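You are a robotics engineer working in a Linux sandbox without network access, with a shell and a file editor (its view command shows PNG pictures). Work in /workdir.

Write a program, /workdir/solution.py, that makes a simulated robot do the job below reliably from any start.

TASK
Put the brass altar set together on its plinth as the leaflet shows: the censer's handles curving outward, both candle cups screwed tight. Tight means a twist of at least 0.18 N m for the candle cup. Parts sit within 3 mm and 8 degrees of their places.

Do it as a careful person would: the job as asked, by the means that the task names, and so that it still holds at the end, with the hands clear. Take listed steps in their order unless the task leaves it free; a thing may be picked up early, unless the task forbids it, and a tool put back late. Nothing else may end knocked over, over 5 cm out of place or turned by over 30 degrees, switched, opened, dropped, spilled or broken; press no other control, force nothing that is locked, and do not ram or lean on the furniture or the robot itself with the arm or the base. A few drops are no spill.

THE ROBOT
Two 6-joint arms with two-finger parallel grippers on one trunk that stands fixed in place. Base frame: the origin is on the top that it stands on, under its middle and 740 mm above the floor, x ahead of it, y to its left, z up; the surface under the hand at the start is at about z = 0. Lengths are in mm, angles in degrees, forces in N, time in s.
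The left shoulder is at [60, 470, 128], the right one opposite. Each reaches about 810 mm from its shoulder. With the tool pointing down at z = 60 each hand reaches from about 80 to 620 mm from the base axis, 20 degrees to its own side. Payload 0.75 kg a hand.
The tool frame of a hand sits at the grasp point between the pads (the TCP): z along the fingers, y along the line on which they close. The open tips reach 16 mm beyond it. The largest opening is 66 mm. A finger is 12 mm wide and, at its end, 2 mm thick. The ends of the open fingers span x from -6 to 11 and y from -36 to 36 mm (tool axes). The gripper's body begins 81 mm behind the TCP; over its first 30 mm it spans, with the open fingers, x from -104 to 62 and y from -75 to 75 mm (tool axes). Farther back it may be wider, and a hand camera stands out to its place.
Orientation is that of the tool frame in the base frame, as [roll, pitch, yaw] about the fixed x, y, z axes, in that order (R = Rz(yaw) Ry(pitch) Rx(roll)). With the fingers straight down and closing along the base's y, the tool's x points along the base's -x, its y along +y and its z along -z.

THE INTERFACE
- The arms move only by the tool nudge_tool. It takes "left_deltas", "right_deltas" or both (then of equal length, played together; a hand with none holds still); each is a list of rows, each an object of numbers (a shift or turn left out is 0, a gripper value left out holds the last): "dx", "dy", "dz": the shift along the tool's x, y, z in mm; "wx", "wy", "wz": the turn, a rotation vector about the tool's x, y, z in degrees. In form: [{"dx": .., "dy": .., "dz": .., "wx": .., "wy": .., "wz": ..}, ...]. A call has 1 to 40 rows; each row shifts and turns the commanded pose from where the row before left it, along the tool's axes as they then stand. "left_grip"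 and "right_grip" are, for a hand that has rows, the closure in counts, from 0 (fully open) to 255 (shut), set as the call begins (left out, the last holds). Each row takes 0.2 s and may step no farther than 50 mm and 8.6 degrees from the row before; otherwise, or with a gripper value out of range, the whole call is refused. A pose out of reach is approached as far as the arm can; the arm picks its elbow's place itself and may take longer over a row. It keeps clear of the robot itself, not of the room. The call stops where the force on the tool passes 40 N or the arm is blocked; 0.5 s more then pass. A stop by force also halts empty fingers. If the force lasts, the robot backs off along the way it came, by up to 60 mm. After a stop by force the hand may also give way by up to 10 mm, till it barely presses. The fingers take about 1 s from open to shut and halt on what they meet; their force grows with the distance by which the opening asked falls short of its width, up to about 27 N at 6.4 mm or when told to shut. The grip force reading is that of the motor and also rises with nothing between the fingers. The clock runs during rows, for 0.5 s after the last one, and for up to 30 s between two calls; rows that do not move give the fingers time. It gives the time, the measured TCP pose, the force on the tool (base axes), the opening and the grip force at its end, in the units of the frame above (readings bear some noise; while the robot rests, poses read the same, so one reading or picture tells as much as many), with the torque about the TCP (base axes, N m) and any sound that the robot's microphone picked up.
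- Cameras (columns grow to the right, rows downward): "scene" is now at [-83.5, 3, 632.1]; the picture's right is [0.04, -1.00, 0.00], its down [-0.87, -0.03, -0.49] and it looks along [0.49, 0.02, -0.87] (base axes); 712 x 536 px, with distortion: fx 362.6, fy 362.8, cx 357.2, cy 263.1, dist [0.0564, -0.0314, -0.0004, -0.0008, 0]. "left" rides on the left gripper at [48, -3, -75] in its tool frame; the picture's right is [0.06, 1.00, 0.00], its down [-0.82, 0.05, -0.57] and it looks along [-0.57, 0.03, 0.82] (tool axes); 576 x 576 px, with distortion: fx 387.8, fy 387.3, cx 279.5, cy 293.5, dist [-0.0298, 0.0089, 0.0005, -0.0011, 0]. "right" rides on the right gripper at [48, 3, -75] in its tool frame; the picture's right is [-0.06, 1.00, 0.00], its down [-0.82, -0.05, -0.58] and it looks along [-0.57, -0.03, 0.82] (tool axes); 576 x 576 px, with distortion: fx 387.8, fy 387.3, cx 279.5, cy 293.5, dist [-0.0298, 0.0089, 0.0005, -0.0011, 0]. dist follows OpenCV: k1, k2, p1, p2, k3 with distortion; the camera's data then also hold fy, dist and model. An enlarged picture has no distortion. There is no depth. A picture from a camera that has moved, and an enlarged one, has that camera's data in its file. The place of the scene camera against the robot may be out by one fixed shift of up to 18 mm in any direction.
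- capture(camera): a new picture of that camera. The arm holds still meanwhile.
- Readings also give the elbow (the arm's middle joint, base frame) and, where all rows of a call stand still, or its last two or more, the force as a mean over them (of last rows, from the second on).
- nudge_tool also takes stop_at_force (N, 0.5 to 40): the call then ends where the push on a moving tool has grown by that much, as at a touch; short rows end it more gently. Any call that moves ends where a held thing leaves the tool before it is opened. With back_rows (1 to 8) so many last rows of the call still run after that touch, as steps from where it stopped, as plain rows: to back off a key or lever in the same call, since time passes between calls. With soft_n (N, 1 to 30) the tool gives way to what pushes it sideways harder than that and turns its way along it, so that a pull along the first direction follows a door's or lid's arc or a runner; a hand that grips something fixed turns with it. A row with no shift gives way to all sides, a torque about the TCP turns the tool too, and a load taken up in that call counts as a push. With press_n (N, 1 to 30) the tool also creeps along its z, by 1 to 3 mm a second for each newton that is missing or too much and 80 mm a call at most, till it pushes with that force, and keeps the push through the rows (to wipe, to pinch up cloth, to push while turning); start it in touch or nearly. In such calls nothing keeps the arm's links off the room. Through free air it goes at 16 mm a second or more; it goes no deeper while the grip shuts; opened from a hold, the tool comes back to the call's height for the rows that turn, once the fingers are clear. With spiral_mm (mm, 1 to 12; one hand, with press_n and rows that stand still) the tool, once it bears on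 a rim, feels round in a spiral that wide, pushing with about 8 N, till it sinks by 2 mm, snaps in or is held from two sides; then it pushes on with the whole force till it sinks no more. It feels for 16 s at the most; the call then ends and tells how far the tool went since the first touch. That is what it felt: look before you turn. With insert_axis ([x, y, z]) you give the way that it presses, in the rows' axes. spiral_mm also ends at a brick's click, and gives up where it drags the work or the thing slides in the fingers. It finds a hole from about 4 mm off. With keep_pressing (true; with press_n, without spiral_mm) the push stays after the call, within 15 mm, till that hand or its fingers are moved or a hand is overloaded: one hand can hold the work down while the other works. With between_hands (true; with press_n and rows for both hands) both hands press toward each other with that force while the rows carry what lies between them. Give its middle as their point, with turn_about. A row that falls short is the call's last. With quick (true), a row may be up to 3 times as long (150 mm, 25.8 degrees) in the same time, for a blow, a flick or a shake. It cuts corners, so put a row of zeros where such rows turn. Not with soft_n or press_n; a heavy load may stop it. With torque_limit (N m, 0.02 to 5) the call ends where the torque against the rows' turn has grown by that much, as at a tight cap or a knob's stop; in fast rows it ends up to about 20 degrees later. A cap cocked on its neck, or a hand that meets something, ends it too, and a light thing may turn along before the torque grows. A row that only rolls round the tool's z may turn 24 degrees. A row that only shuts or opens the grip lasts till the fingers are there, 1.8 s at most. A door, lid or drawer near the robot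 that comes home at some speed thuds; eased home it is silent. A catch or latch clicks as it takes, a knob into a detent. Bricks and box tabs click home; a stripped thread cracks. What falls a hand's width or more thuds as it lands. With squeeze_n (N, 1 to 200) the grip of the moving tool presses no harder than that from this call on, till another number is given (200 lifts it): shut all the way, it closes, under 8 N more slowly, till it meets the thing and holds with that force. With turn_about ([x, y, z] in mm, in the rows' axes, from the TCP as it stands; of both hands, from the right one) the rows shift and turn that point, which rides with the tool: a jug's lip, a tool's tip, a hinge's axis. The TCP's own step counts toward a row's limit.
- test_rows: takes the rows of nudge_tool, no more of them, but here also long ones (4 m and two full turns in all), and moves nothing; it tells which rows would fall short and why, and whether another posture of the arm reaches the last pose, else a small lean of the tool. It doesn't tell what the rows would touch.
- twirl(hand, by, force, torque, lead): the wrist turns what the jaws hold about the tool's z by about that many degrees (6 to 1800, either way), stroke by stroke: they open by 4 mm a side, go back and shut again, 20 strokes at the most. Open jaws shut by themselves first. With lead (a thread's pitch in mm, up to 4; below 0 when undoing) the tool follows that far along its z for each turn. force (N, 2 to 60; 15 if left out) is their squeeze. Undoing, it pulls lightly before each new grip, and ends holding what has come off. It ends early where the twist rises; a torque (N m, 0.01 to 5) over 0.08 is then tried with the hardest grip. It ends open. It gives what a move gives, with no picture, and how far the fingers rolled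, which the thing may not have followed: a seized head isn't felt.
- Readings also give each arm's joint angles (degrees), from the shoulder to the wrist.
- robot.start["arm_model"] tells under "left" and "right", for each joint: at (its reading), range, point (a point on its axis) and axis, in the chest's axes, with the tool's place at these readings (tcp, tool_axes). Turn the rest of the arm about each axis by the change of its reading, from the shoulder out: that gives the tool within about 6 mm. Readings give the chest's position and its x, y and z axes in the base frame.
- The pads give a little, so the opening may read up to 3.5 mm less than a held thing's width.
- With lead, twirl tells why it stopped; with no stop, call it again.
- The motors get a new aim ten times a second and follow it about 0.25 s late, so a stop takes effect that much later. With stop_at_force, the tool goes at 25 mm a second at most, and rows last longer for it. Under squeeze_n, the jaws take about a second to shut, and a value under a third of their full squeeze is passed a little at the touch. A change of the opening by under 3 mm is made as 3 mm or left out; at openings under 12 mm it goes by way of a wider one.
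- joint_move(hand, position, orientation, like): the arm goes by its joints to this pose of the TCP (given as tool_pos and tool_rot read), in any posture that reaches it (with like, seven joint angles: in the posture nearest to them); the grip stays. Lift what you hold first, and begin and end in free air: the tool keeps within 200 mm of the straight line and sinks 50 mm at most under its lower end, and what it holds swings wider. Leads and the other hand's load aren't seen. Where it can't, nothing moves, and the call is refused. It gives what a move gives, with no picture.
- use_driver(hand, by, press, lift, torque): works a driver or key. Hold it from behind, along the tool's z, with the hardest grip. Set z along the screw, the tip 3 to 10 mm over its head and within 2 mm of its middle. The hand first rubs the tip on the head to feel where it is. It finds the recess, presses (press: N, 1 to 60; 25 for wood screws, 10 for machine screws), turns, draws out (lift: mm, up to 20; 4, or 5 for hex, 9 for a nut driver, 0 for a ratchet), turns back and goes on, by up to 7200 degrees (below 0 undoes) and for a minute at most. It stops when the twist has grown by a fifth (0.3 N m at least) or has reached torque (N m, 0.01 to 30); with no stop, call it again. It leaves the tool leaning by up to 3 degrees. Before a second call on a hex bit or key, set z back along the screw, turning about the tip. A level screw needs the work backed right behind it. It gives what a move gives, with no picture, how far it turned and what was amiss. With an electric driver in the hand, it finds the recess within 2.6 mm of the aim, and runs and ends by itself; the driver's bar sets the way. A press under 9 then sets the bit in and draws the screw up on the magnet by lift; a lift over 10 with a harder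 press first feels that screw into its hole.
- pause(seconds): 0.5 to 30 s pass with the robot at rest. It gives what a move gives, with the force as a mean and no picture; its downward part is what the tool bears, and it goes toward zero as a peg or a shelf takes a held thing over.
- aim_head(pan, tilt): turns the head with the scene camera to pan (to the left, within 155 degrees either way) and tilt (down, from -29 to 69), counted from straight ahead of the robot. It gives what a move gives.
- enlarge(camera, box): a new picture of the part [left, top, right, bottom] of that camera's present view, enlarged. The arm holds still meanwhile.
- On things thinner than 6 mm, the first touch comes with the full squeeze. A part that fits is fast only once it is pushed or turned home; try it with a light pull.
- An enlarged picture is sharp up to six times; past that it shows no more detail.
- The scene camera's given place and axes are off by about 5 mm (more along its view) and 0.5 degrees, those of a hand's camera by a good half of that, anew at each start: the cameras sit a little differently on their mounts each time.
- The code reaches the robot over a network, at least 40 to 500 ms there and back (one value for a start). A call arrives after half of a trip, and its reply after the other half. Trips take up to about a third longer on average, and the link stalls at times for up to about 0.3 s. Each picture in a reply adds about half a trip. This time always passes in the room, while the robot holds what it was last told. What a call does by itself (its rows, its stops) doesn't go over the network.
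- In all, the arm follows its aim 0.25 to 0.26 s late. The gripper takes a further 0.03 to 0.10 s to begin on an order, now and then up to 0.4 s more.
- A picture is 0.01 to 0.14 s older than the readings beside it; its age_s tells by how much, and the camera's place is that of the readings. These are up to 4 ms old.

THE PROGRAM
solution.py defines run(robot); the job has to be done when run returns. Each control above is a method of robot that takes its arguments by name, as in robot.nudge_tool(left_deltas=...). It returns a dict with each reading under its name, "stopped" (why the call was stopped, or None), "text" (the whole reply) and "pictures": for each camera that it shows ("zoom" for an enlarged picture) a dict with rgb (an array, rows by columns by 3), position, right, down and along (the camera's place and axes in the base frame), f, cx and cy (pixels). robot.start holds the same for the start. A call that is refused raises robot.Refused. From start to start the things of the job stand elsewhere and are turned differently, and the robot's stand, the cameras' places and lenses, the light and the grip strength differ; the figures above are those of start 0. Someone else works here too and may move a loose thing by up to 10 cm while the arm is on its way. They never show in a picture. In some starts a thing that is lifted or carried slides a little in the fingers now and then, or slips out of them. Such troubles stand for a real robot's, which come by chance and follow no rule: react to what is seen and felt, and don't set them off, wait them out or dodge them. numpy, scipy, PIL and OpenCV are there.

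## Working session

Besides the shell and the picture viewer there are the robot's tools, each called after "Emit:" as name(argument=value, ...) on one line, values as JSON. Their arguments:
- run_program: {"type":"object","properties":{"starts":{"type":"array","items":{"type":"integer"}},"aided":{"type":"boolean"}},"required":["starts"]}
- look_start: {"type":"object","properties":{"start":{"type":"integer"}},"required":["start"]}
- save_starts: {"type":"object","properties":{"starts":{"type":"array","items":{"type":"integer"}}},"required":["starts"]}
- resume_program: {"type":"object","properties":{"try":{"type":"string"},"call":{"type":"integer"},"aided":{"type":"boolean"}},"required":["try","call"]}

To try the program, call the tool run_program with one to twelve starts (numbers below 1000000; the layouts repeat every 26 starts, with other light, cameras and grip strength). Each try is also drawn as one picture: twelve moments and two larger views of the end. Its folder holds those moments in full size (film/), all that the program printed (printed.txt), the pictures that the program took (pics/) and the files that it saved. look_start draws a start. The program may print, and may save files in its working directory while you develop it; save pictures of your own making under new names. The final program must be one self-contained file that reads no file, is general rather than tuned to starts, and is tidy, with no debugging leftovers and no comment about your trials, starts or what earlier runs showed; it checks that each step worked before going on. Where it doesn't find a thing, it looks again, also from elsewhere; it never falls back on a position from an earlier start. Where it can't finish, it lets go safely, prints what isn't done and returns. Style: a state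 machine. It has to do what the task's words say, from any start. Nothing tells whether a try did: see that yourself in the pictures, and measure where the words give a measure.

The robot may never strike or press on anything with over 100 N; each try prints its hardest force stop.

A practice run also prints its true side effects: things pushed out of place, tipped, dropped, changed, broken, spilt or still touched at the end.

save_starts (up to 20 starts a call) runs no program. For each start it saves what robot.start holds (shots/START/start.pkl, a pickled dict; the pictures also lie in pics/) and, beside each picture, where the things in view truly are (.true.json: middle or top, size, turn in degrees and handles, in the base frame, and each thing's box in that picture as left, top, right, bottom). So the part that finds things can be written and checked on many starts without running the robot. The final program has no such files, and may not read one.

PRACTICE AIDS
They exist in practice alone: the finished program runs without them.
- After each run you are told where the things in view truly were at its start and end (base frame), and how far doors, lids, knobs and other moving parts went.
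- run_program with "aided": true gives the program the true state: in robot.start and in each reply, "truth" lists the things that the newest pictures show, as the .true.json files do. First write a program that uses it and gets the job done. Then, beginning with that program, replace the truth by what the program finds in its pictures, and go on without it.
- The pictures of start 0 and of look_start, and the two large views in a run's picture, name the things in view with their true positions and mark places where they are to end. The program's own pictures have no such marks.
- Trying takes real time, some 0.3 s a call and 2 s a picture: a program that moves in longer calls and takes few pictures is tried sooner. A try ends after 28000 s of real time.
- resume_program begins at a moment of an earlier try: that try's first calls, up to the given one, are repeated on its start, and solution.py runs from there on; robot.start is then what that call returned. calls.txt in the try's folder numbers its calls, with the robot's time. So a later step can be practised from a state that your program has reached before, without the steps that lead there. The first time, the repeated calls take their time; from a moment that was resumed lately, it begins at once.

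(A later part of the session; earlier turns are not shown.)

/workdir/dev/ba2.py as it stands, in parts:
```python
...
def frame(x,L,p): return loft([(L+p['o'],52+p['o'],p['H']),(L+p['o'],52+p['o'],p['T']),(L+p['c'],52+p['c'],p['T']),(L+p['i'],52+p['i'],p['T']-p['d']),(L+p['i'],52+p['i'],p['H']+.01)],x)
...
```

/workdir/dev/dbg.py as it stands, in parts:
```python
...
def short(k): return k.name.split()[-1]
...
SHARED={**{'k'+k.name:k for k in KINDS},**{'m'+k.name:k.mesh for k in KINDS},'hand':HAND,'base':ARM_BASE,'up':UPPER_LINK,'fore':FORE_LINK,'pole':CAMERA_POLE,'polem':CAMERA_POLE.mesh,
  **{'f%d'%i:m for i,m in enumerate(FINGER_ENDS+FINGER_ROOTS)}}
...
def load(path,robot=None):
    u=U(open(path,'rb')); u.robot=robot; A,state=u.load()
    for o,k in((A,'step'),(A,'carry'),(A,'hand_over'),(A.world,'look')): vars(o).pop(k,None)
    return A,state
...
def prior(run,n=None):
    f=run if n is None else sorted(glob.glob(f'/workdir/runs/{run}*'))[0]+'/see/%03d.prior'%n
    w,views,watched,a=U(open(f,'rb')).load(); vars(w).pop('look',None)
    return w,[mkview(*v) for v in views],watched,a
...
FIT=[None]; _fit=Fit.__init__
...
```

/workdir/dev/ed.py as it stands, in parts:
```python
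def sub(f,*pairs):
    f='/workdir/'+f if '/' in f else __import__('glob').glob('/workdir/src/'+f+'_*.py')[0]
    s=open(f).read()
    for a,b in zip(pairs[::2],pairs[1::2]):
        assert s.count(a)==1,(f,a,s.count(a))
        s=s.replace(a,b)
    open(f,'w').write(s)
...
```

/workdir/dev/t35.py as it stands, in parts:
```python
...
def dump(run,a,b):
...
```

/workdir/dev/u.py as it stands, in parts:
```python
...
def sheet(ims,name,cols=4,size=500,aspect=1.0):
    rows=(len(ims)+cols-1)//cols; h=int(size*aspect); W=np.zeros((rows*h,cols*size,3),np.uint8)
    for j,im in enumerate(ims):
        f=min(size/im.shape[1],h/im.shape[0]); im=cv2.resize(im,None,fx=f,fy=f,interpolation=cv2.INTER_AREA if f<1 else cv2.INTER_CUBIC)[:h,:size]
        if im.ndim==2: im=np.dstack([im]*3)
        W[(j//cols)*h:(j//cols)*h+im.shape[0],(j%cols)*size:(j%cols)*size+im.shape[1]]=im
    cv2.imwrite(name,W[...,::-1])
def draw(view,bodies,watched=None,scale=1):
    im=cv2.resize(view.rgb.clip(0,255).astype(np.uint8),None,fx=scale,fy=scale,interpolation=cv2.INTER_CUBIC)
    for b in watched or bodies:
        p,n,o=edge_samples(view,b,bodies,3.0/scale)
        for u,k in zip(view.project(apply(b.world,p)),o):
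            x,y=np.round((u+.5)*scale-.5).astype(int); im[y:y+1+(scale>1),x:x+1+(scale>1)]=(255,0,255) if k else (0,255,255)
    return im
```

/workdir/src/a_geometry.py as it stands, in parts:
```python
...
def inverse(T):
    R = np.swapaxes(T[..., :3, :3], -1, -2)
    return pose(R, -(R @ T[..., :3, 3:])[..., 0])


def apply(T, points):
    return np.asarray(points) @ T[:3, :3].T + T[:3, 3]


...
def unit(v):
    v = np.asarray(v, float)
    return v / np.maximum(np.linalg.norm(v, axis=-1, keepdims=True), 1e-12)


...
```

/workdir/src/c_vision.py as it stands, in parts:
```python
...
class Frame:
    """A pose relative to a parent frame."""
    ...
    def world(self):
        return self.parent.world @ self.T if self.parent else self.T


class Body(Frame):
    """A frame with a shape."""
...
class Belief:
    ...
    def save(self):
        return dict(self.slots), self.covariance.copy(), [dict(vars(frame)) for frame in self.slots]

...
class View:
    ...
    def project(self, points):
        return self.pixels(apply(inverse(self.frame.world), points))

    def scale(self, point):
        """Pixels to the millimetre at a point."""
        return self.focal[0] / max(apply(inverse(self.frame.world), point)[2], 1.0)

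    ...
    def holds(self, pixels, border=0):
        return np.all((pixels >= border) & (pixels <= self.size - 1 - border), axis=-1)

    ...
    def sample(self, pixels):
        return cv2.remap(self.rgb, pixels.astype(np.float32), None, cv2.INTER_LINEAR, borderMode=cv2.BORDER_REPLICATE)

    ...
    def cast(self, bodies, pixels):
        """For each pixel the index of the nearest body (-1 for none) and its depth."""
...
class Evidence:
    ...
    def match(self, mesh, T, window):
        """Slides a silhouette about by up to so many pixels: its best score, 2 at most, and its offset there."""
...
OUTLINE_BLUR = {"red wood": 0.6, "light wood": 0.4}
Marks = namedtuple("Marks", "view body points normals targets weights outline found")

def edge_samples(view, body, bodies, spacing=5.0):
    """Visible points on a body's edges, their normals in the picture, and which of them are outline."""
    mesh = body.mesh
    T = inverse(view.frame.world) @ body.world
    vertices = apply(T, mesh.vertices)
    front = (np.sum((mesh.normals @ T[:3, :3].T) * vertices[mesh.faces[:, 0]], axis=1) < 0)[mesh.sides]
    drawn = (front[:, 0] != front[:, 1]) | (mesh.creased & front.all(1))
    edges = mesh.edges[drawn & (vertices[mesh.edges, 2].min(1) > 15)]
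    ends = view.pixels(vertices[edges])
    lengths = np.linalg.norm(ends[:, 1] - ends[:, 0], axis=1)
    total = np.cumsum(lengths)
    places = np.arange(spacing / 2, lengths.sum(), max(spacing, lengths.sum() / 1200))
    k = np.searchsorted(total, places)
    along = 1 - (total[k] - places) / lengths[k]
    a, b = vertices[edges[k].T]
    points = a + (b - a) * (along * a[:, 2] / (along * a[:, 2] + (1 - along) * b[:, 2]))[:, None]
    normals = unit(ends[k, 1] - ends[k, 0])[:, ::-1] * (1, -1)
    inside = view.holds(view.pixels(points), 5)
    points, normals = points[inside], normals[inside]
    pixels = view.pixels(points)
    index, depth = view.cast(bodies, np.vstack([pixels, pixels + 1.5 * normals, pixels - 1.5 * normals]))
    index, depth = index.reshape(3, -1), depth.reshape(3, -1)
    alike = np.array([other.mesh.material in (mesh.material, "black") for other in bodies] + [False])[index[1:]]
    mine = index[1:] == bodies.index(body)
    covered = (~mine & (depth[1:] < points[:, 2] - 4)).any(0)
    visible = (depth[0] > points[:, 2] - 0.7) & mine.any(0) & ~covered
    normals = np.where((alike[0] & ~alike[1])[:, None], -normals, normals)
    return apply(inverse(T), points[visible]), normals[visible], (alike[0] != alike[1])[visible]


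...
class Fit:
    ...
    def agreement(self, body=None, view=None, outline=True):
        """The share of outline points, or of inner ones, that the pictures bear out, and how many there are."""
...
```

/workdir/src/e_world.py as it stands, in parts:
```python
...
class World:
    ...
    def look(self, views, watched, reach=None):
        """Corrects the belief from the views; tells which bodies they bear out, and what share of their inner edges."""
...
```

```bash
cd /workdir/dev; cat t85.py; echo ------; cat t86.py; echo ------; cat dbg.py | head -150; cat ed.py
```

```text
"""Pre-grasp looks: the tool's height after the look against the height by the run's final calibration"""
from dbg import *
import re
def cases(pats):
  for pat in pats:
    for run in sorted(glob.glob('/workdir/runs/'+pat+'*')):
        S=sorted(glob.glob(run+'/snap/*')); A1,_=load(S[-1]); st=None
        for l in open(run+'/trace.txt'):
            m=re.match(r'\[(\d+) .*?\] (\w+)',l)
            if m: st=m[2]
            m=re.match(r'   look (\d+) ',l)
            if m and st=='reach' and 'dish' not in l: yield run,int(m[1]),A1
def one(run,n,A1,look=None):
    w,views,watched,a=prior(run+'/see/%03d.prior'%n); part=watched[0]; k=[arm.camera for arm in w.arms].index(views[0].camera); arm=w.arms[k]; b=A1.world.arms[k]
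    ref=(b.linkage.poses(arm.joints)[2]@b.camera.T)[2,3]; z0=arm.camera.world[2,3]
    seen=(look or World.look)(w,views,watched); f=FIT[0]
    return part,z0-ref,arm.camera.world[2,3]-ref,f.agreement(part,views[0])[0],f.agreement(part,views[0],outline=False)[0],f.surprise
if __name__=='__main__':
    R=[]
    for run,n,A1 in cases(sys.argv[1:]):
        part,e0,e1,o,i,s=one(run,n,A1); R.append((e0,e1,o,i,s))
        if abs(e1)>3 or o<.7: print(run[-3:],n,short(part.kind),'before %.1f after %.1f outline %.2f inner %.2f s%.1f'%(e0,e1,o,i,s))
    R=np.array(R); print(len(R),'rms',np.sqrt((R[:,:2]**2).mean(0)).round(2),'mean',R.mean(0).round(2))
------
from dbg import *
ims=[]
for a in sys.argv[1:]:
    r,n=a.split(':'); w,views,watched,args=prior(r,int(n)); part=watched[0]; v=views[0]
    c=v.project(part.middle); r=int(v.scale(part.middle)*part.mesh.radius*.95); x,y=c.astype(int); S=3
    crop=lambda f:f[max(0,y-r)*S:(y+r)*S,max(0,x-r)*S:(x+r)*S]
    raw=cv2.resize(v.rgb.clip(0,255).astype(np.uint8),None,fx=S,fy=S,interpolation=cv2.INTER_CUBIC); before=draw(v,w.bodies,[part],S)
    w.look(views,watched,*args); v.frame=v.camera
    ims+=[crop(raw),crop(before),crop(draw(v,w.bodies,[part],S))]
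sheet(ims,'/tmp/x.png',3,480,1)
------
"""Runs the machine with a record of each look (overlay pictures in dbg/), snapshots and resumption."""
from u import *
import os,traceback,glob
import g_machine as G
from g_machine import *
from log import Recorder
def short(k): return k.name.split()[-1]
KINDS=PARTS+[PLINTH,BLOCK,LEAFLET]
SHARED={**{'k'+k.name:k for k in KINDS},**{'m'+k.name:k.mesh for k in KINDS},'hand':HAND,'base':ARM_BASE,'up':UPPER_LINK,'fore':FORE_LINK,'pole':CAMERA_POLE,'polem':CAMERA_POLE.mesh,
  **{'f%d'%i:m for i,m in enumerate(FINGER_ENDS+FINGER_ROOTS)}}
IDS={id(v):k for k,v in SHARED.items()}
class P(pickle.Pickler):
    def persistent_id(s,o):
        if isinstance(o,Recorder): return 'robot'
        if isinstance(o,(Fit,View)) or type(o).__name__ in('function','method'): return 'none'
        if isinstance(o,np.ndarray) and o.ndim==3 and o.shape[0]>400 and o.dtype==np.uint8: return 'img%d,%d'%o.shape[:2]
        return IDS.get(id(o))
class U(pickle.Unpickler):
    robot=None
    def persistent_load(s,k):
        if k.startswith('img'): return np.zeros(tuple(map(int,k[3:].split(',')))+(3,),np.uint8)
        return s.robot if k=='robot' else None if k=='none' else SHARED[k]
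def load(path,robot=None):
    u=U(open(path,'rb')); u.robot=robot; A,state=u.load()
    for o,k in((A,'step'),(A,'carry'),(A,'hand_over'),(A.world,'look')): vars(o).pop(k,None)
    return A,state
def name(b): return short(b.kind) if hasattr(b,'kind') else 'finger'
def mkview(frame,png,focal,centre):
    v=View.__new__(View); v.rgb=cv2.imdecode(np.frombuffer(png,np.uint8),1).astype(np.float32); v.focal,v.centre,v.frame,v.camera=focal,centre,frame,frame; v.size=np.array(v.rgb.shape[1::-1]); return v
def prior(run,n=None):
    f=run if n is None else sorted(glob.glob(f'/workdir/runs/{run}*'))[0]+'/see/%03d.prior'%n
    w,views,watched,a=U(open(f,'rb')).load(); vars(w).pop('look',None)
    return w,[mkview(*v) for v in views],watched,a
def f1(v): return '['+' '.join('%.1f'%x for x in np.ravel(v))+']'
FIT=[None]; _fit=Fit.__init__
def fit_logged(s,*a,**k): FIT[0]=s; _fit(s,*a,**k)
Fit.__init__=fit_logged
_ident=World.identify
def ident_logged(s,view,blob,kinds):
    t=_ident(s,view,blob,kinds)
    print('   found',f"{short(t.kind)} q{t.quality:.2f} {f1(t.middle)} tilt {angle_between(t.world[:3,2],UP):.0f}" if t else f'nothing at {f1(view.on_level(blob.mean(0),20))} n{len(blob)}'); return t
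World.identify=ident_logged
_forget=World.forget
def forget_logged(s,t): print('   forget',short(t.kind),f1(t.middle)); _forget(s,t)
World.forget=forget_logged
_shut=Assembly.shut_on
def shut_logged(s,arm,width):
    try: _shut(s,arm,width)
    finally: print('      shut',arm.opening,'of',width,'force',arm.reply[arm.side+'_grasp_force'])
Assembly.shut_on=shut_logged
_seat=Assembly.look_at_seat
def seat_logged(s,*a,**k):
    o=_seat(s,*a,**k); print('      offset',f1(o)); return o
Assembly.look_at_seat=seat_logged
_glide=Arm.glide
def glide_logged(s,goal,pace=4.,free=True,**k):
    a=s.pose; _glide(s,goal,pace,free,**k); p=s.load.T[:3,3] if s.load else PINCH
    if not free: print('      push',f1(apply(goal,p)-apply(a,p)),'miss',f1(apply(s.pose,p)-apply(goal,p)),'F',f1(s.reply[s.side+'_force']))
Arm.glide=glide_logged
def instrument(robot,limit=None,snap=None):
    for d in('dbg','snap','see'): os.makedirs(d,exist_ok=True)
    robot=Recorder(robot); base=0; state=None
    if snap:
        A,state=load(snap,robot); base=int(os.path.basename(snap)[:4])
    else: A=Assembly(robot)
    w=A.world; count=[0]; t0=time.time(); look=w.look
    def logged(views,watched,*a,**k):
        watched=list(watched); count[0]+=1
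        P(open(f'see/{count[0]:03d}.prior','wb')).dump((w,[(v.frame,cv2.imencode('.png',v.rgb.clip(0,255).round().astype(np.uint8))[1].tobytes(),v.focal,v.centre) for v in views],watched,a))
        t=time.time(); ok=look(views,watched,*a,**k); f=FIT[0]
        txt=' '.join(f"{name(b)}:"+'/'.join('%d'%(100*f.agreement(b,v)[0]) if f.agreement(b,v)[1] else '-' for v in views) for b in ok)
        bad=[name(b) for b in watched if b not in ok and any(v.shows(b) for v in views)]
        print(f"   look {count[0]} s{f.surprise if f else 0:.1f} {txt}",('NOT '+' '.join(bad)) if bad else '')
        for i,v in enumerate(views):
            cv2.imwrite(f'dbg/{count[0]:03d}_{i}.jpg',draw(v,w.bodies,[b for b in watched if v.shows(b)])[...,::-1],[1,93])
        pickle.dump([[(IDS[id(b.mesh)],inverse(v.frame.world)@b.world,b in ok) for b in w.bodies] for v in views],open(f'see/{count[0]:03d}.post','wb'))
        return ok
    w.look=logged
    seq=A.seq=[]
    def step(fn):
        t=fn.__name__; extra=''
        if t in('reach','carry','set_down','hand_over') and A.moves:
            extra=' '.join(f"{m.action[:4]}:{m.arm.side[0]}{angle_between(m.tool_pose[:3,2],-UP):.0f}" for m in A.moves)+' '+str(A.moves[-1].subject)
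        n=base+len(robot.log)
        print(f"[{n} {robot.clock:.0f}s {time.time()-t0:.0f}r] {t} {extra}",flush=True)
        P(open(f'snap/{n:04d}_{t}.pkl','wb')).dump((A,t))
        for e in robot.log[:-3]: e[2].pop('pictures',None)
        if limit and t=='choose' and len(w.seated)>=limit: raise SystemExit
        k=len(A.twists)
        def guarded():
            try: return fn()
            except Trouble as e: seq.append(f'{n}:{e}' if 'DROP' in str(e) else f'!{n}:{t}:{str(e)[:70]}'); raise
            except Exception as e: traceback.print_exc(file=sys.stdout,limit=-4); seq.append(f'!!{n}:{t}:{e!r}'[:100]); raise
        guarded.__name__=t
        nxt=Assembly.step(A,guarded)
        if t=='screw': print('      twist',' '.join('%d'%round(100*x) for x in A.twists[k:]))
        if t=='reach_for_cup' and A.stroke: print('      stroke',A.stroke.arm.side,'lean %.0f'%angle_between(A.stroke.grasp[:3,2],-UP),A.stroke.first,A.stroke.last)
        if t in('search','set_down') or t=='reach' and nxt==A.survey or t=='insert' and A.attempts in(3,6,9): seq.append(f'{n}:{t}')
        if t=='screw' and A.hard_strokes: seq.append('tw'+'/'.join('%d'%round(100*x) for x in A.twists[max(k,len(A.twists)-4):]))
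        return nxt
    A.step=step
    return A,robot,state
def run(robot,limit=None,snap=None,hook=None,quiet=1):
    out=sys.stdout; sys.stdout=open('trace.txt','w')
    A,robot,state=instrument(robot,limit,glob.glob('/workdir/runs/'+snap)[0] if snap else None)
    try:
        if hook: state=hook(A) or state
        state=getattr(A,state or 'begin')
        while state: state=A.step(state)
    except SystemExit: pass
    except Exception: traceback.print_exc(file=sys.stdout,limit=-4)
    pickle.dump([(n,k,{x:y for x,y in r.items() if x!='pictures'}) for n,k,r in robot.log],open('log.pkl','wb'))
    sys.stdout.close(); sys.stdout=out
    print('; '.join(A.seq)[:1100])
    for l in open('trace.txt').readlines()[-quiet:]: print(l.rstrip()[:160])
def dropper(seed,share=1.0,kinds=None,most=70):
    """Practice only: lets parts fall on their way, tilted at random, once each."""
    rng=np.random.default_rng(seed); left={short(k):k.count for k in PARTS if not kinds or short(k) in kinds}
    def hook(A):
        for st in('carry','hand_over'):
            def state(orig=getattr(A,st)):
                arm,k=A.arm,short(A.part.kind)
                if left.get(k,0)>0:
                    left[k]-=1
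                    if rng.random()<share:
                        A.park(A.other(arm)); room=Room(A.world,arm)
                        for _ in range(60):
                            T=blend(arm.pose,A.moves[0].tool_pose,rng.uniform(0,.7)); T[2,3]=rng.uniform(90,170)
                            a=rng.uniform(0,6.3); T[:3,:3]=rot(np.array([np.cos(a),np.sin(a),0])*rng.uniform(0,most))@T[:3,:3]
                            if strain(arm.solve(T))<3 and room.in_transit(T)>22: break
                        else: return orig()
                        A.travel(arm,T); arm.grip(66); arm.follow([arm.joints]*3); arm.grip(0); raise Trouble('DROP '+k)
                return orig()
            state.__name__=st; setattr(A,st,state)
    return hook
def sub(f,*pairs):
    f='/workdir/'+f if '/' in f else __import__('glob').glob('/workdir/src/'+f+'_*.py')[0]
    s=open(f).read()
    for a,b in zip(pairs[::2],pairs[1::2]):
        assert s.count(a)==1,(f,a,s.count(a))
        s=s.replace(a,b)
    open(f,'w').write(s)
def between(f,a,b,new):
    f='/workdir/'+f if '/' in f else __import__('glob').glob('/workdir/src/'+f+'_*.py')[0]
    s=open(f).read(); assert s.count(a)==1,(a,s.count(a)); i=s.index(a); j=s.index(b,i) if b else len(s)
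    open(f,'w').write(s[:i]+new+s[j:])
```

```bash
cd /workdir; cat src/a_geometry.py | sed -n 95,195p
```

```text
def orthonormal(R):
    U, _, Vt = np.linalg.svd(R)
    return U @ Vt


# ---------------------------------------------------------------- meshes

def skin(rings):
    """A closed solid through rings of equally many points, anticlockwise seen from above."""
    rings = np.asarray(rings, float)
    count, n = rings.shape[:2]
    faces = []
    for k in range(count - 1):
        for i in range(n):
            a, b = k * n + i, k * n + (i + 1) % n
            faces += [(a, b, b + n), (a, b + n, a + n)]
    last = (count - 1) * n
    for i in range(1, n - 1):
        faces += [(0, i + 1, i), (last, last + i, last + i + 1)]
    return rings.reshape(-1, 3), np.array(faces)


def stack(sections):
    """A solid through rectangles given as (z, x from, x to, y from, y to)."""
    return skin([[(x1, y1, z), (x0, y1, z), (x0, y0, z), (x1, y0, z)] for z, x0, x1, y0, y1 in sections])


def loft(sections, x=0.0):
    """A solid through rectangles given as (length, width, z), centred at x."""
    return stack([(z, x - a / 2, x + a / 2, -b / 2, b / 2) for a, b, z in sections])


def slab(length, width, height, radius):
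    """A box with rounded edges."""
    arc = np.radians(np.linspace(0, 90, 5))
    around = np.concatenate([arc + k * np.pi / 2 for k in range(4)])
    corners = np.repeat([(1, 1), (-1, 1), (-1, -1), (1, -1)], len(arc), axis=0) * (np.array([length, width]) / 2 - radius)
    lower = [(radius * max(np.sin(a), 0.05), radius * (1 - np.cos(a))) for a in arc]
    profile = lower + [(r, height - z) for r, z in lower[::-1]]
    return skin([np.c_[corners + r * np.c_[np.cos(around), np.sin(around)], np.full(len(around), z)] for r, z in profile])


def lathe(profile, segments=24):
    """A turned solid whose profile is given as (radius, z)."""
    t = np.arange(segments) * 2 * np.pi / segments
    return skin([np.c_[r * np.cos(t), r * np.sin(t), np.full(segments, z)] for r, z in profile])


def tube(profile, segments=24):
    """A turned solid with a bore: its profile is a closed loop."""
    vertices, faces = lathe(profile + profile[:1], segments)
    count = len(profile) * segments
    return vertices[:count], faces[:2 * count] % count


def bent_bar(sides, thickness):
    """A flat bar in the xz plane through pairs of (outer, inner) points."""
    h = thickness / 2
    return skin([[(a[0], h, a[1]), (b[0], h, b[1]), (b[0], -h, b[1]), (a[0], -h, a[1])] for a, b in sides])


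class Mesh:
    """Solids of one material, with what is needed to draw them and to keep clear of them."""

    def __init__(self, material, *solids, spacing=3.0):
        self.material, self.spacing = material, spacing
        offsets = np.cumsum([0] + [len(v) for v, _ in solids])
        self.vertices = np.vstack([v for v, _ in solids])
        self.faces = np.vstack([f + o for (_, f), o in zip(solids, offsets)])
        a, b, c = self.vertices[self.faces.T]
        self.normals = unit(np.cross(b - a, c - a))
        owners = {}
        for k, face in enumerate(self.faces.tolist()):
            for i, j in zip(face, face[1:] + face[:1]):
                owners.setdefault((min(i, j), max(i, j)), []).append(k)
        edges, sides = np.array(list(owners)), np.array(list(owners.values()))
        bend = np.sum(self.normals[sides[:, 0]] * self.normals[sides[:, 1]], axis=1)
        keep = bend < 0.9999
        self.edges, self.sides, self.creased = edges[keep], sides[keep], bend[keep] < 0.88
        self.low, self.high = self.vertices.min(0), self.vertices.max(0)
        self.middle = (self.low + self.high) / 2
        self.radius = np.linalg.norm(self.vertices - self.middle, axis=1).max()

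    @cached_property
    def cloud(self):
        """Points that cover the surface about a spacing apart."""
        points = []
        for corners in self.vertices[self.faces]:
            lengths = np.linalg.norm(corners - np.roll(corners, 1, axis=0), axis=1)
            a, b, tip = np.roll(corners, 1 - lengths.argmin(), axis=0)
            u, v = (np.linspace(0, 1, int(1.5 * n / self.spacing) + 2) for n in (lengths.min(), lengths.max()))
            base = a + (b - a) * u[:, None]
            points.append((base + (tip - base) * v[:, None, None]).reshape(-1, 3))
        points = np.vstack(points)
        return points[np.unique(np.floor(points / self.spacing), axis=0, return_index=True)[1]]

    @cached_property
    def sparse(self):
        return self.cloud[::1 + len(self.cloud) // 400]
```

```bash
cd /workdir/dev; time python t85.py 027 2>&1 | tail -20; ls /workdir/runs | tr '\n' ' ' | cut -c1-1500
```

```text
113 18 foot before 0.8 after 2.0 outline 0.61 inner 0.35 s5.1
113 19 foot before 1.7 after 2.7 outline 0.63 inner 0.29 s1.8
116 32 bowl before 1.9 after 4.6 outline 0.72 inner 0.22 s3.6
116 47 handle before 3.8 after 3.2 outline 0.89 inner 0.97 s5.8
117 50 handle before 0.1 after 0.2 outline 0.64 inner 0.66 s0.7
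118 18 foot before -1.0 after 7.2 outline 0.71 inner 0.30 s8.7
121 12 handle before 0.5 after 0.8 outline 0.62 inner 0.97 s0.6
122 12 foot before 0.0 after 5.6 outline 0.62 inner 0.35 s5.4
122 13 foot before 5.3 after 7.2 outline 0.60 inner 0.36 s2.5
122 14 foot before 8.1 after 10.1 outline 0.56 inner 0.38 s3.8
122 53 handle before 10.6 after 9.9 outline 0.42 inner 0.50 s2.4
122 55 handle before 10.3 after 7.1 outline 0.76 inner 0.45 s7.1
124 49 handle before 0.3 after 0.5 outline 0.70 inner 0.93 s1.5
149 rms [1.97 1.81] mean [0.71 0.43 0.9  0.8  2.39]
003_start2 004_start2 005_start2 006_start2 007_start12 007_start2 007_start3 007_start7 008_start2 009_start11 009_start4 010_start0 011_start0 012_start0 013_start0 014_start0 015_start0 016_start0 017_start1 017_start3 017_start5 017_start6 018_start0 018_start1 018_start3 018_start5 019_start28 019_start30 019_start37 019_start42 019_start44 019_start46 020_start58 020_start59 020_start60 020_start61 020_start62 020_start64 020_start65 020_start66 021_start65 022_start65 023_start15 023_start17 023_start19 023_start21 024_start22 024_start23 025_start15 025_start17 025_start21 025_start24 025_start25 025_start9 026_start21 026_start24 026_start25 026_start29 026_start34 026_start38 027_start112 027_start113 027_start114 027_start115 027_start116 027_start117 027_start118 027_start119 027_start120 027_start121 027_start122 027_start124 
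real	0m27.001s
user	0m52.751s
sys	0m0.217s
```

```bash
cd /workdir/dev; python t86.py 027_start122:12 027_start122:14 027_start118:18
```

```text
(no output)
```

View /tmp/x.png

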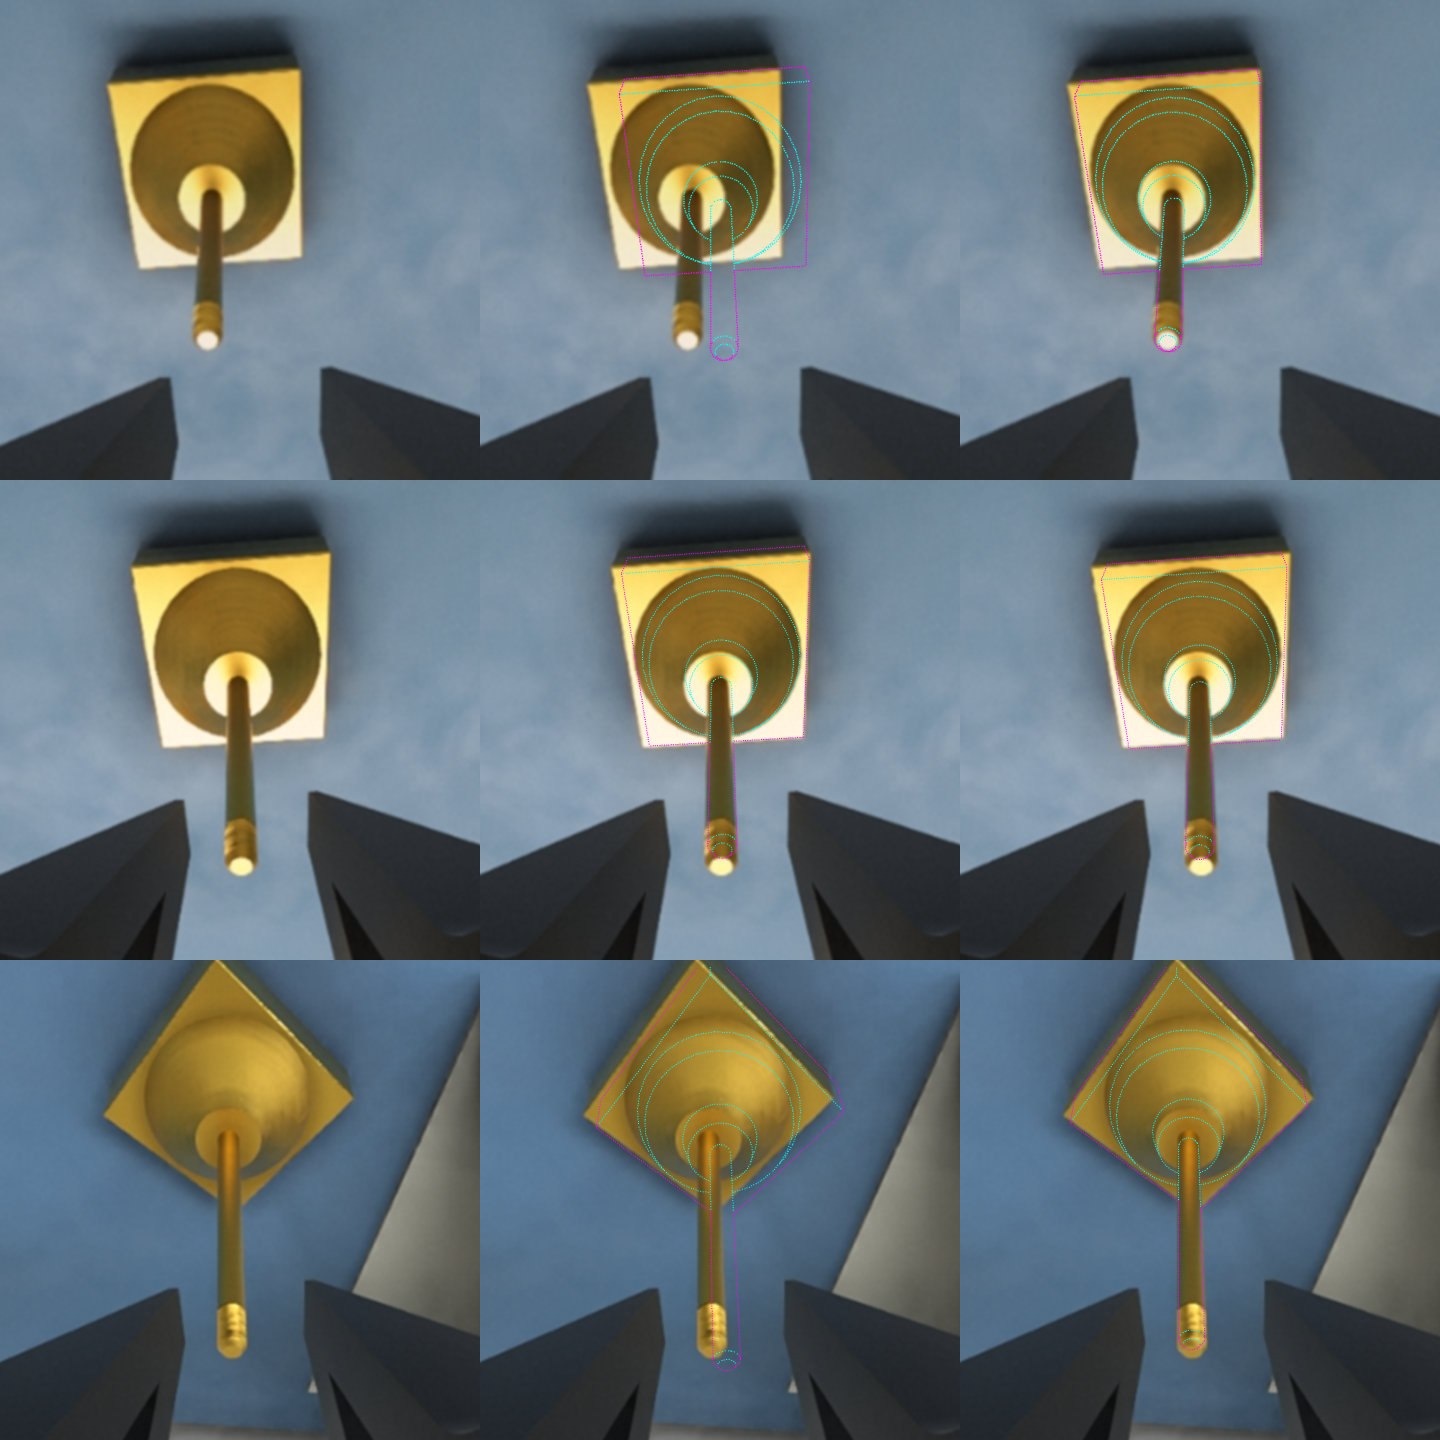

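```bash
cd /workdir/dev; cat > t87.py <<'E'
"""Colour ratio of flat brass faces against the view angle and the way of the mirrored ray"""
from dbg import *
import re
R=[]
rng=np.random.default_rng(0)
for run in sorted(glob.glob('/workdir/runs/027*')+glob.glob('/workdir/runs/020*')):
    st=None
    for l in open(run+'/trace.txt'):
        m=re.match(r'\[(\d+) .*?\] (\w+)',l)
        if m: st=m[2]
        m=re.match(r'   look (\d+) ',l)
        if not(m and st in('reach','align','grasp')) or st!='reach' and rng.random()<.75: continue
        try:
            w,views,watched,a=prior(run+'/see/%03d.prior'%int(m[1])); post=pickle.load(open(run+'/see/%03d.post'%int(m[1]),'rb'))
        except Exception as e: continue
        part=watched[0]
        if part.kind not in(FOOT,STAND,BOWL,LID,HANDLE,DISH,CUP): continue
        for vi,v in enumerate(views):
            cam=Frame(v.frame.world); v.frame=cam
            bodies=[Body(SHARED[k],cam.world@T) for k,T,ok in post[vi]]; b=bodies[w.bodies.index(part)]
            if not post[vi][w.bodies.index(part)][2]: continue
            mesh=b.mesh; V=apply(b.world,mesh.vertices); C=V[mesh.faces].mean(1); N=mesh.normals@b.world[:3,:3].T
            px=v.project(V)[mesh.faces]; e=px[:,[1,2,0]]-px; area=np.abs(e[:,0,0]*e[:,1,1]-e[:,0,1]*e[:,1,0]); h=area/np.linalg.norm(e,axis=2).max(1).clip(1e-6)
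            d=unit(C-cam.world[:3,3]); c=-(d*N).sum(1); r=d+2*c[:,None]*N
            P=v.project(C); k=np.flatnonzero((c>0)&(h>5)&v.holds(P,3))
            if not len(k): continue
            idx,dep=v.cast(bodies,P[k]); k=k[(idx==bodies.index(b))&(np.abs(dep-apply(inverse(cam.world),C[k])[:,2])<1)]
            if not len(k): continue
            col=np.log(v.sample(P[k][None])[0]+12); rat=col[:,1]-col[:,2]
            L=np.log(v.rgb[::8,::8]+12); tb=(L[...,0]-L[...,2]<-.2); base=np.median((L[...,1]-L[...,2])[tb]) if tb.sum()>50 else -.17
            R+=[(PARTS.index(part.kind),st=='reach',c[j],r[j,2],x-base) for j,x in zip(k,rat)]
R=np.array(R); np.save('/tmp/t87.npy',R)
for name_,sel in(('on table',R[:,1]==1),('held',R[:,1]==0)):
  print(name_,'rows: cos; columns: mirrored z; median (p15,p85) n')
  for c0,c1 in((0,.15),(.15,.25),(.25,.35),(.35,.45),(.45,.6),(.6,.8),(.8,1)):
    s=''
    for z0,z1 in((-1,-.85),(-.85,-.6),(-.6,-.2),(-.2,.3),(.3,1)):
        q=R[sel&(R[:,2]>=c0)&(R[:,2]<c1)&(R[:,3]>=z0)&(R[:,3]<z1),4]
        s+=' %.2f(%.2f,%.2f)%-4d'%(np.median(q),*np.percentile(q,[15,85]),len(q)) if len(q)>3 else ' '*20
    print('%.2f'%c0,s)
E
time python t87.py 2>&1 | tail -20
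```

```text
on table rows: cos; columns: mirrored z; median (p15,p85) n
0.00  0.26(0.17,1.04)107  0.20(0.16,0.25)16   0.19(0.17,1.16)9                                           
0.15  1.19(0.31,1.54)1139 0.34(0.23,1.59)99   0.34(0.27,1.38)49   0.51(0.39,0.98)58                      
0.25  1.45(0.42,1.80)1174 0.52(0.38,1.76)210  0.87(0.32,1.78)77   0.67(0.39,1.71)194                     
0.35  1.64(0.61,2.19)956  0.91(0.58,1.97)472  0.90(0.63,1.04)305  1.49(0.26,1.96)417                     
0.45  2.32(0.69,2.62)594  0.78(0.70,2.21)1517 1.02(0.77,1.10)810  0.98(0.46,2.13)779  1.21(0.91,1.73)210 
0.60                      0.85(0.80,2.39)1671 1.06(0.88,1.12)836  1.03(0.80,1.39)1376 1.10(0.96,1.31)4904
0.80                                          0.89(0.84,1.10)394  1.04(0.93,1.12)1301 1.07(0.99,1.13)17414
held rows: cos; columns: mirrored z; median (p15,p85) n
0.00  0.93(0.24,1.34)214  0.65(0.21,1.38)23   0.26(0.19,0.69)57   0.33(0.28,0.37)27                      
0.15  1.10(0.44,1.48)610  0.79(0.54,1.56)121  0.43(0.31,1.15)164  0.51(0.40,0.70)111                     
0.25  1.40(0.60,1.85)564  0.99(0.82,1.73)317  0.73(0.45,1.21)125  0.72(0.49,1.39)169  0.69(0.54,0.76)172 
0.35  1.97(1.46,2.31)324  1.05(0.93,1.79)512  0.92(0.68,1.06)283  0.72(0.35,0.90)261  0.81(0.70,0.92)138 
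0.45  1.71(1.10,2.17)473  1.23(0.90,2.11)754  1.06(0.90,1.13)753  0.88(0.62,1.05)356  1.00(0.90,1.12)279 
0.60  1.24(1.14,1.70)5    1.10(0.87,2.33)1064 1.07(0.94,1.14)964  1.04(0.92,1.11)783  1.06(0.93,1.13)2575
0.80                                          1.08(0.95,1.48)1275 1.07(0.98,1.11)1077 1.07(1.01,1.12)5749
real	0m11.576s
user	0m10.468s
sys	0m0.588s
```

```bash
cd /workdir/dev; cat > t88.py <<'E'
"""Replays a sample of all looks: how many bodies are borne out, and how well"""
from dbg import *
import re
from multiprocessing import Pool
def jobs(pats,share):
  rng=np.random.default_rng(1)
  for pat in pats:
    for run in sorted(glob.glob('/workdir/runs/'+pat+'*')):
        st=None
        for l in open(run+'/trace.txt'):
            m=re.match(r'\[(\d+) .*?\] (\w+)',l)
            if m: st=m[2]
            m=re.match(r'   look (\d+) ',l)
            if m and st!='begin' and rng.random()<share: yield run,int(m[1]),st
def one(job):
    run,n,st=job
    w,views,watched,a=prior(run+'/see/%03d.prior'%n); part=watched[0]; seen=w.look(views,watched,*a); f=FIT[0]
    if not hasattr(part,'kind'): return None
    return run[-3:],n,st,short(part.kind),part in seen,f.agreement(part)[0],f.agreement(part,outline=False)[0],f.surprise,len(seen),part.world
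if __name__=='__main__':
    with Pool(2) as p: R=[r for r in p.map(one,list(jobs(sys.argv[3:],float(sys.argv[2]))),4) if r]
    pickle.dump(R,open(f'/tmp/t88_{sys.argv[1]}.pkl','wb'))
    for k in sorted({r[3] for r in R}):
        q=np.array([r[4:9] for r in R if r[3]==k],float); print(k,len(q),q.mean(0).round(3))
E
export OMP_NUM_THREADS=1 OPENBLAS_NUM_THREADS=1; time python t88.py old 0.35 027
```

```text
bowl 22 [1.   0.91 0.7  2.46 3.54]
cup 155 [1.   0.94 0.92 3.1  7.82]
dish 70 [0.99 0.81 0.81 3.65 4.16]
foot 53 [1.   0.91 0.62 2.67 1.72]
handle 76 [1.   0.85 0.85 2.43 3.5 ]
lid 21 [1.   0.9  0.84 2.76 6.05]
plinth 45 [1.   0.93 0.89 1.96 5.42]
stand 29 [1.   0.83 0.9  2.66 3.38]
stem 42 [1.   0.92 0.96 3.   5.  ]
real	3m34.718s
user	7m3.401s
sys	0m0.792s
```

```bash
cd /workdir/dev; python - <<'E'
from ed import *
sub('a','''        self.low, self.high =''','''        self.exposed = (self.vertices @ self.normals.T).max(0) < np.sum(a * self.normals, axis=1) + 0.3
        self.low, self.high =''')
sub('c','''Marks = namedtuple(''','''# A brass face that is seen at a flatter angle than this mirrors the table, and so looks like it.
GRAZING = np.sin(np.radians(22))
Marks = namedtuple(''',
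'''    """Visible points on a body's edges, their normals in the picture, and which of them are outline."""
''','''    """Visible points on a body's edges, their normals in the picture, and which of them are the outline of its colour."""
''',
'''    front = (np.sum((mesh.normals @ T[:3, :3].T) * vertices[mesh.faces[:, 0]], axis=1) < 0)[mesh.sides]
    drawn = (front[:, 0] != front[:, 1]) | (mesh.creased & front.all(1))
    edges = mesh.edges[drawn & (vertices[mesh.edges, 2].min(1) > 15)]
''','''    facing = -np.sum((mesh.normals @ T[:3, :3].T)[mesh.sides] * unit(vertices[mesh.edges[:, :1]]), axis=2)
    front = facing > 0
    dull = front & (facing < GRAZING) & mesh.exposed[mesh.sides] & mesh.creased[:, None] & (mesh.material == "brass")
    drawn = ((front[:, 0] != front[:, 1]) | (mesh.creased & front.all(1))) & (vertices[mesh.edges, 2].min(1) > 15)
    edges, dull, bright = mesh.edges[drawn], dull[drawn].any(1), (front & ~dull)[drawn].any(1)
''',
'''    points, normals = points[inside], normals[inside]
''','''    points, normals, k = points[inside], normals[inside], k[inside]
''',
'''    mine = index[1:] ==''','''    alike &= ~dull[k] | bright[k] & (depth[1:] < depth[:0:-1])
    mine = index[1:] ==''')
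E
export OMP_NUM_THREADS=1 OPENBLAS_NUM_THREADS=1; python t85.py 027; time python t88.py new 0.35 027
```

```text
116 32 bowl before 1.9 after 4.6 outline 0.72 inner 0.21 s3.6
122 14 foot before 8.1 after 7.5 outline 0.69 inner 0.45 s3.2
122 44 handle before 3.7 after 3.4 outline 0.90 inner 0.92 s3.5
122 53 handle before 10.6 after 10.0 outline 0.47 inner 0.54 s1.3
122 55 handle before 10.3 after 8.2 outline 0.64 inner 0.74 s6.0
149 rms [1.97 1.5 ] mean [0.71 0.18 0.94 0.78 2.3 ]
bowl 22 [1.   0.91 0.7  2.65 3.54]
cup 155 [1.   0.87 0.93 4.12 7.63]
dish 70 [1.   0.88 0.81 3.99 4.11]
foot 53 [1.   0.93 0.68 2.63 1.72]
handle 76 [1.   0.84 0.85 2.71 3.53]
lid 21 [1.   0.88 0.85 3.55 5.95]
plinth 45 [1.   0.93 0.9  1.85 5.44]
stand 29 [1.   0.89 0.9  2.87 3.38]
stem 42 [1.   0.9  0.96 3.42 4.88]
real	4m8.923s
user	8m9.491s
sys	0m0.924s
```

```bash
cd /workdir/dev; python - <<'E'
import pickle,numpy as np
from dbg import *
a,b=(pickle.load(open(f'/tmp/t88_{k}.pkl','rb')) for k in('old','new'))
D=sorted([(y[5]-x[5],x[0],x[1],x[2],x[3],x[5],y[5],x[6],y[6],x[8],y[8],*gap(x[9],y[9])) for x,y in zip(a,b)])
for d in D[:14]+D[-4:]: print(*[('%.2f'%v if isinstance(v,float) else v) for v in d])
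print('pose change',np.percentile([d[-2] for d in D],[50,90,99]).round(2),np.percentile([d[-1] for d in D],[50,90,99]).round(2))
E
cat u.py | head -60
```

```text
-0.29 121 132 screw cup 1.00 0.71 0.79 0.89 10 9 0.40 1.15
-0.28 114 106 screw cup 0.91 0.63 0.82 0.87 10 9 0.56 1.41
-0.27 118 102 screw cup 1.00 0.73 0.83 0.90 10 9 0.49 1.17
-0.27 121 131 screw cup 0.97 0.71 0.85 0.90 10 9 0.41 1.25
-0.26 118 105 screw cup 0.97 0.71 0.85 0.89 10 9 0.48 1.08
-0.26 118 59 insert handle 0.95 0.69 0.86 0.89 8 8 1.05 0.71
-0.25 113 125 screw cup 0.94 0.69 0.82 0.90 10 9 0.45 1.14
-0.24 121 128 screw cup 0.98 0.73 0.84 0.92 10 9 0.43 1.26
-0.24 115 121 insert cup 1.00 0.76 0.96 0.94 9 9 0.53 1.11
-0.24 121 129 screw cup 1.00 0.76 0.82 0.90 10 9 0.40 1.36
-0.24 124 61 release handle 0.94 0.70 0.82 0.86 8 8 1.10 1.34
-0.23 113 121 screw cup 1.00 0.77 0.87 0.91 10 9 0.41 1.21
-0.23 115 106 screw cup 1.00 0.77 0.90 0.90 9 9 0.08 0.14
-0.21 118 100 screw cup 0.96 0.75 0.83 0.90 10 9 0.49 1.16
0.31 115 83 grasp dish 0.68 0.99 0.62 0.96 1 1 1.76 3.55
0.35 121 13 grasp handle 0.55 0.90 1.00 0.87 1 1 3.36 5.40
0.45 122 78 reach dish 0.12 0.57 0.20 0.61 0 1 1.24 5.47
0.49 122 104 grasp dish 0.51 1.00 0.34 0.87 1 1 4.74 2.78
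pose change [0.13 0.85 3.33] [0.17 1.37 6.83]
import sys; sys.path.insert(0,'/workdir/src')
from c_vision import *
import pickle,json,time
np.set_printoptions(precision=2,suppress=True,linewidth=200)
BY={**{k.name:k for k in PARTS},'altar plinth':PLINTH,'handle block':BLOCK,'altar set leaflet':LEAFLET}
MESH={n:k.mesh for n,k in BY.items()}
def truth_pose(o):
    m=MESH[o['name']]; R=spin('z',o['yaw'])
    if o['name']=='candle cup' and o.get('tilt',0)>20: R=spin('z',o['yaw']+180)@spin('y',o['tilt'])
    if o['name']=='censer handle': R=R@spin('x',90)
    return pose(R[:3,:3],np.array(o['centre'])-R[:3,:3]@m.middle)
def shot(n): return pickle.load(open(f'/workdir/shots/{n}/start.pkl','rb')),json.load(open(f'/workdir/shots/{n}/pics/000_scene.true.json'))['things']
def sheet(ims,name,cols=4,size=500,aspect=1.0):
    rows=(len(ims)+cols-1)//cols; h=int(size*aspect); W=np.zeros((rows*h,cols*size,3),np.uint8)
    for j,im in enumerate(ims):
        f=min(size/im.shape[1],h/im.shape[0]); im=cv2.resize(im,None,fx=f,fy=f,interpolation=cv2.INTER_AREA if f<1 else cv2.INTER_CUBIC)[:h,:size]
        if im.ndim==2: im=np.dstack([im]*3)
        W[(j//cols)*h:(j//cols)*h+im.shape[0],(j%cols)*size:(j%cols)*size+im.shape[1]]=im
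    cv2.imwrite(name,W[...,::-1])
def draw(view,bodies,watched=None,scale=1):
    im=cv2.resize(view.rgb.clip(0,255).astype(np.uint8),None,fx=scale,fy=scale,interpolation=cv2.INTER_CUBIC)
    for b in watched or bodies:
        p,n,o=edge_samples(view,b,bodies,3.0/scale)
        for u,k in zip(view.project(apply(b.world,p)),o):
            x,y=np.round((u+.5)*scale-.5).astype(int); im[y:y+1+(scale>1),x:x+1+(scale>1)]=(255,0,255) if k else (0,255,255)
    return im
```

```bash
cd /workdir/dev; cat > t86.py <<'E'
from dbg import *
ims=[]
for a in sys.argv[1:]:
    r,n=a.split(':'); w,views,watched,args=prior(r,int(n)); part=watched[0]; v=views[0]
    c=v.project(part.middle); r=int(v.scale(part.middle)*part.mesh.radius*.95); x,y=c.astype(int); S=3
    crop=lambda f:f[max(0,y-r)*S:(y+r)*S,max(0,x-r)*S:(x+r)*S]
    raw=cv2.resize(v.rgb.clip(0,255).astype(np.uint8),None,fx=S,fy=S,interpolation=cv2.INTER_CUBIC)
    w.look(views,watched,*args); v.frame=v.camera
    ims+=[crop(raw),crop(draw(v,w.bodies,[part],S))]
sheet(ims,'/tmp/x.png',4,400,1)
E
python t86.py 027_start121:132 027_start118:59 027_start116:32 027_start122:14 027_start124:61 027_start115:121
```

```text
(no output)
```

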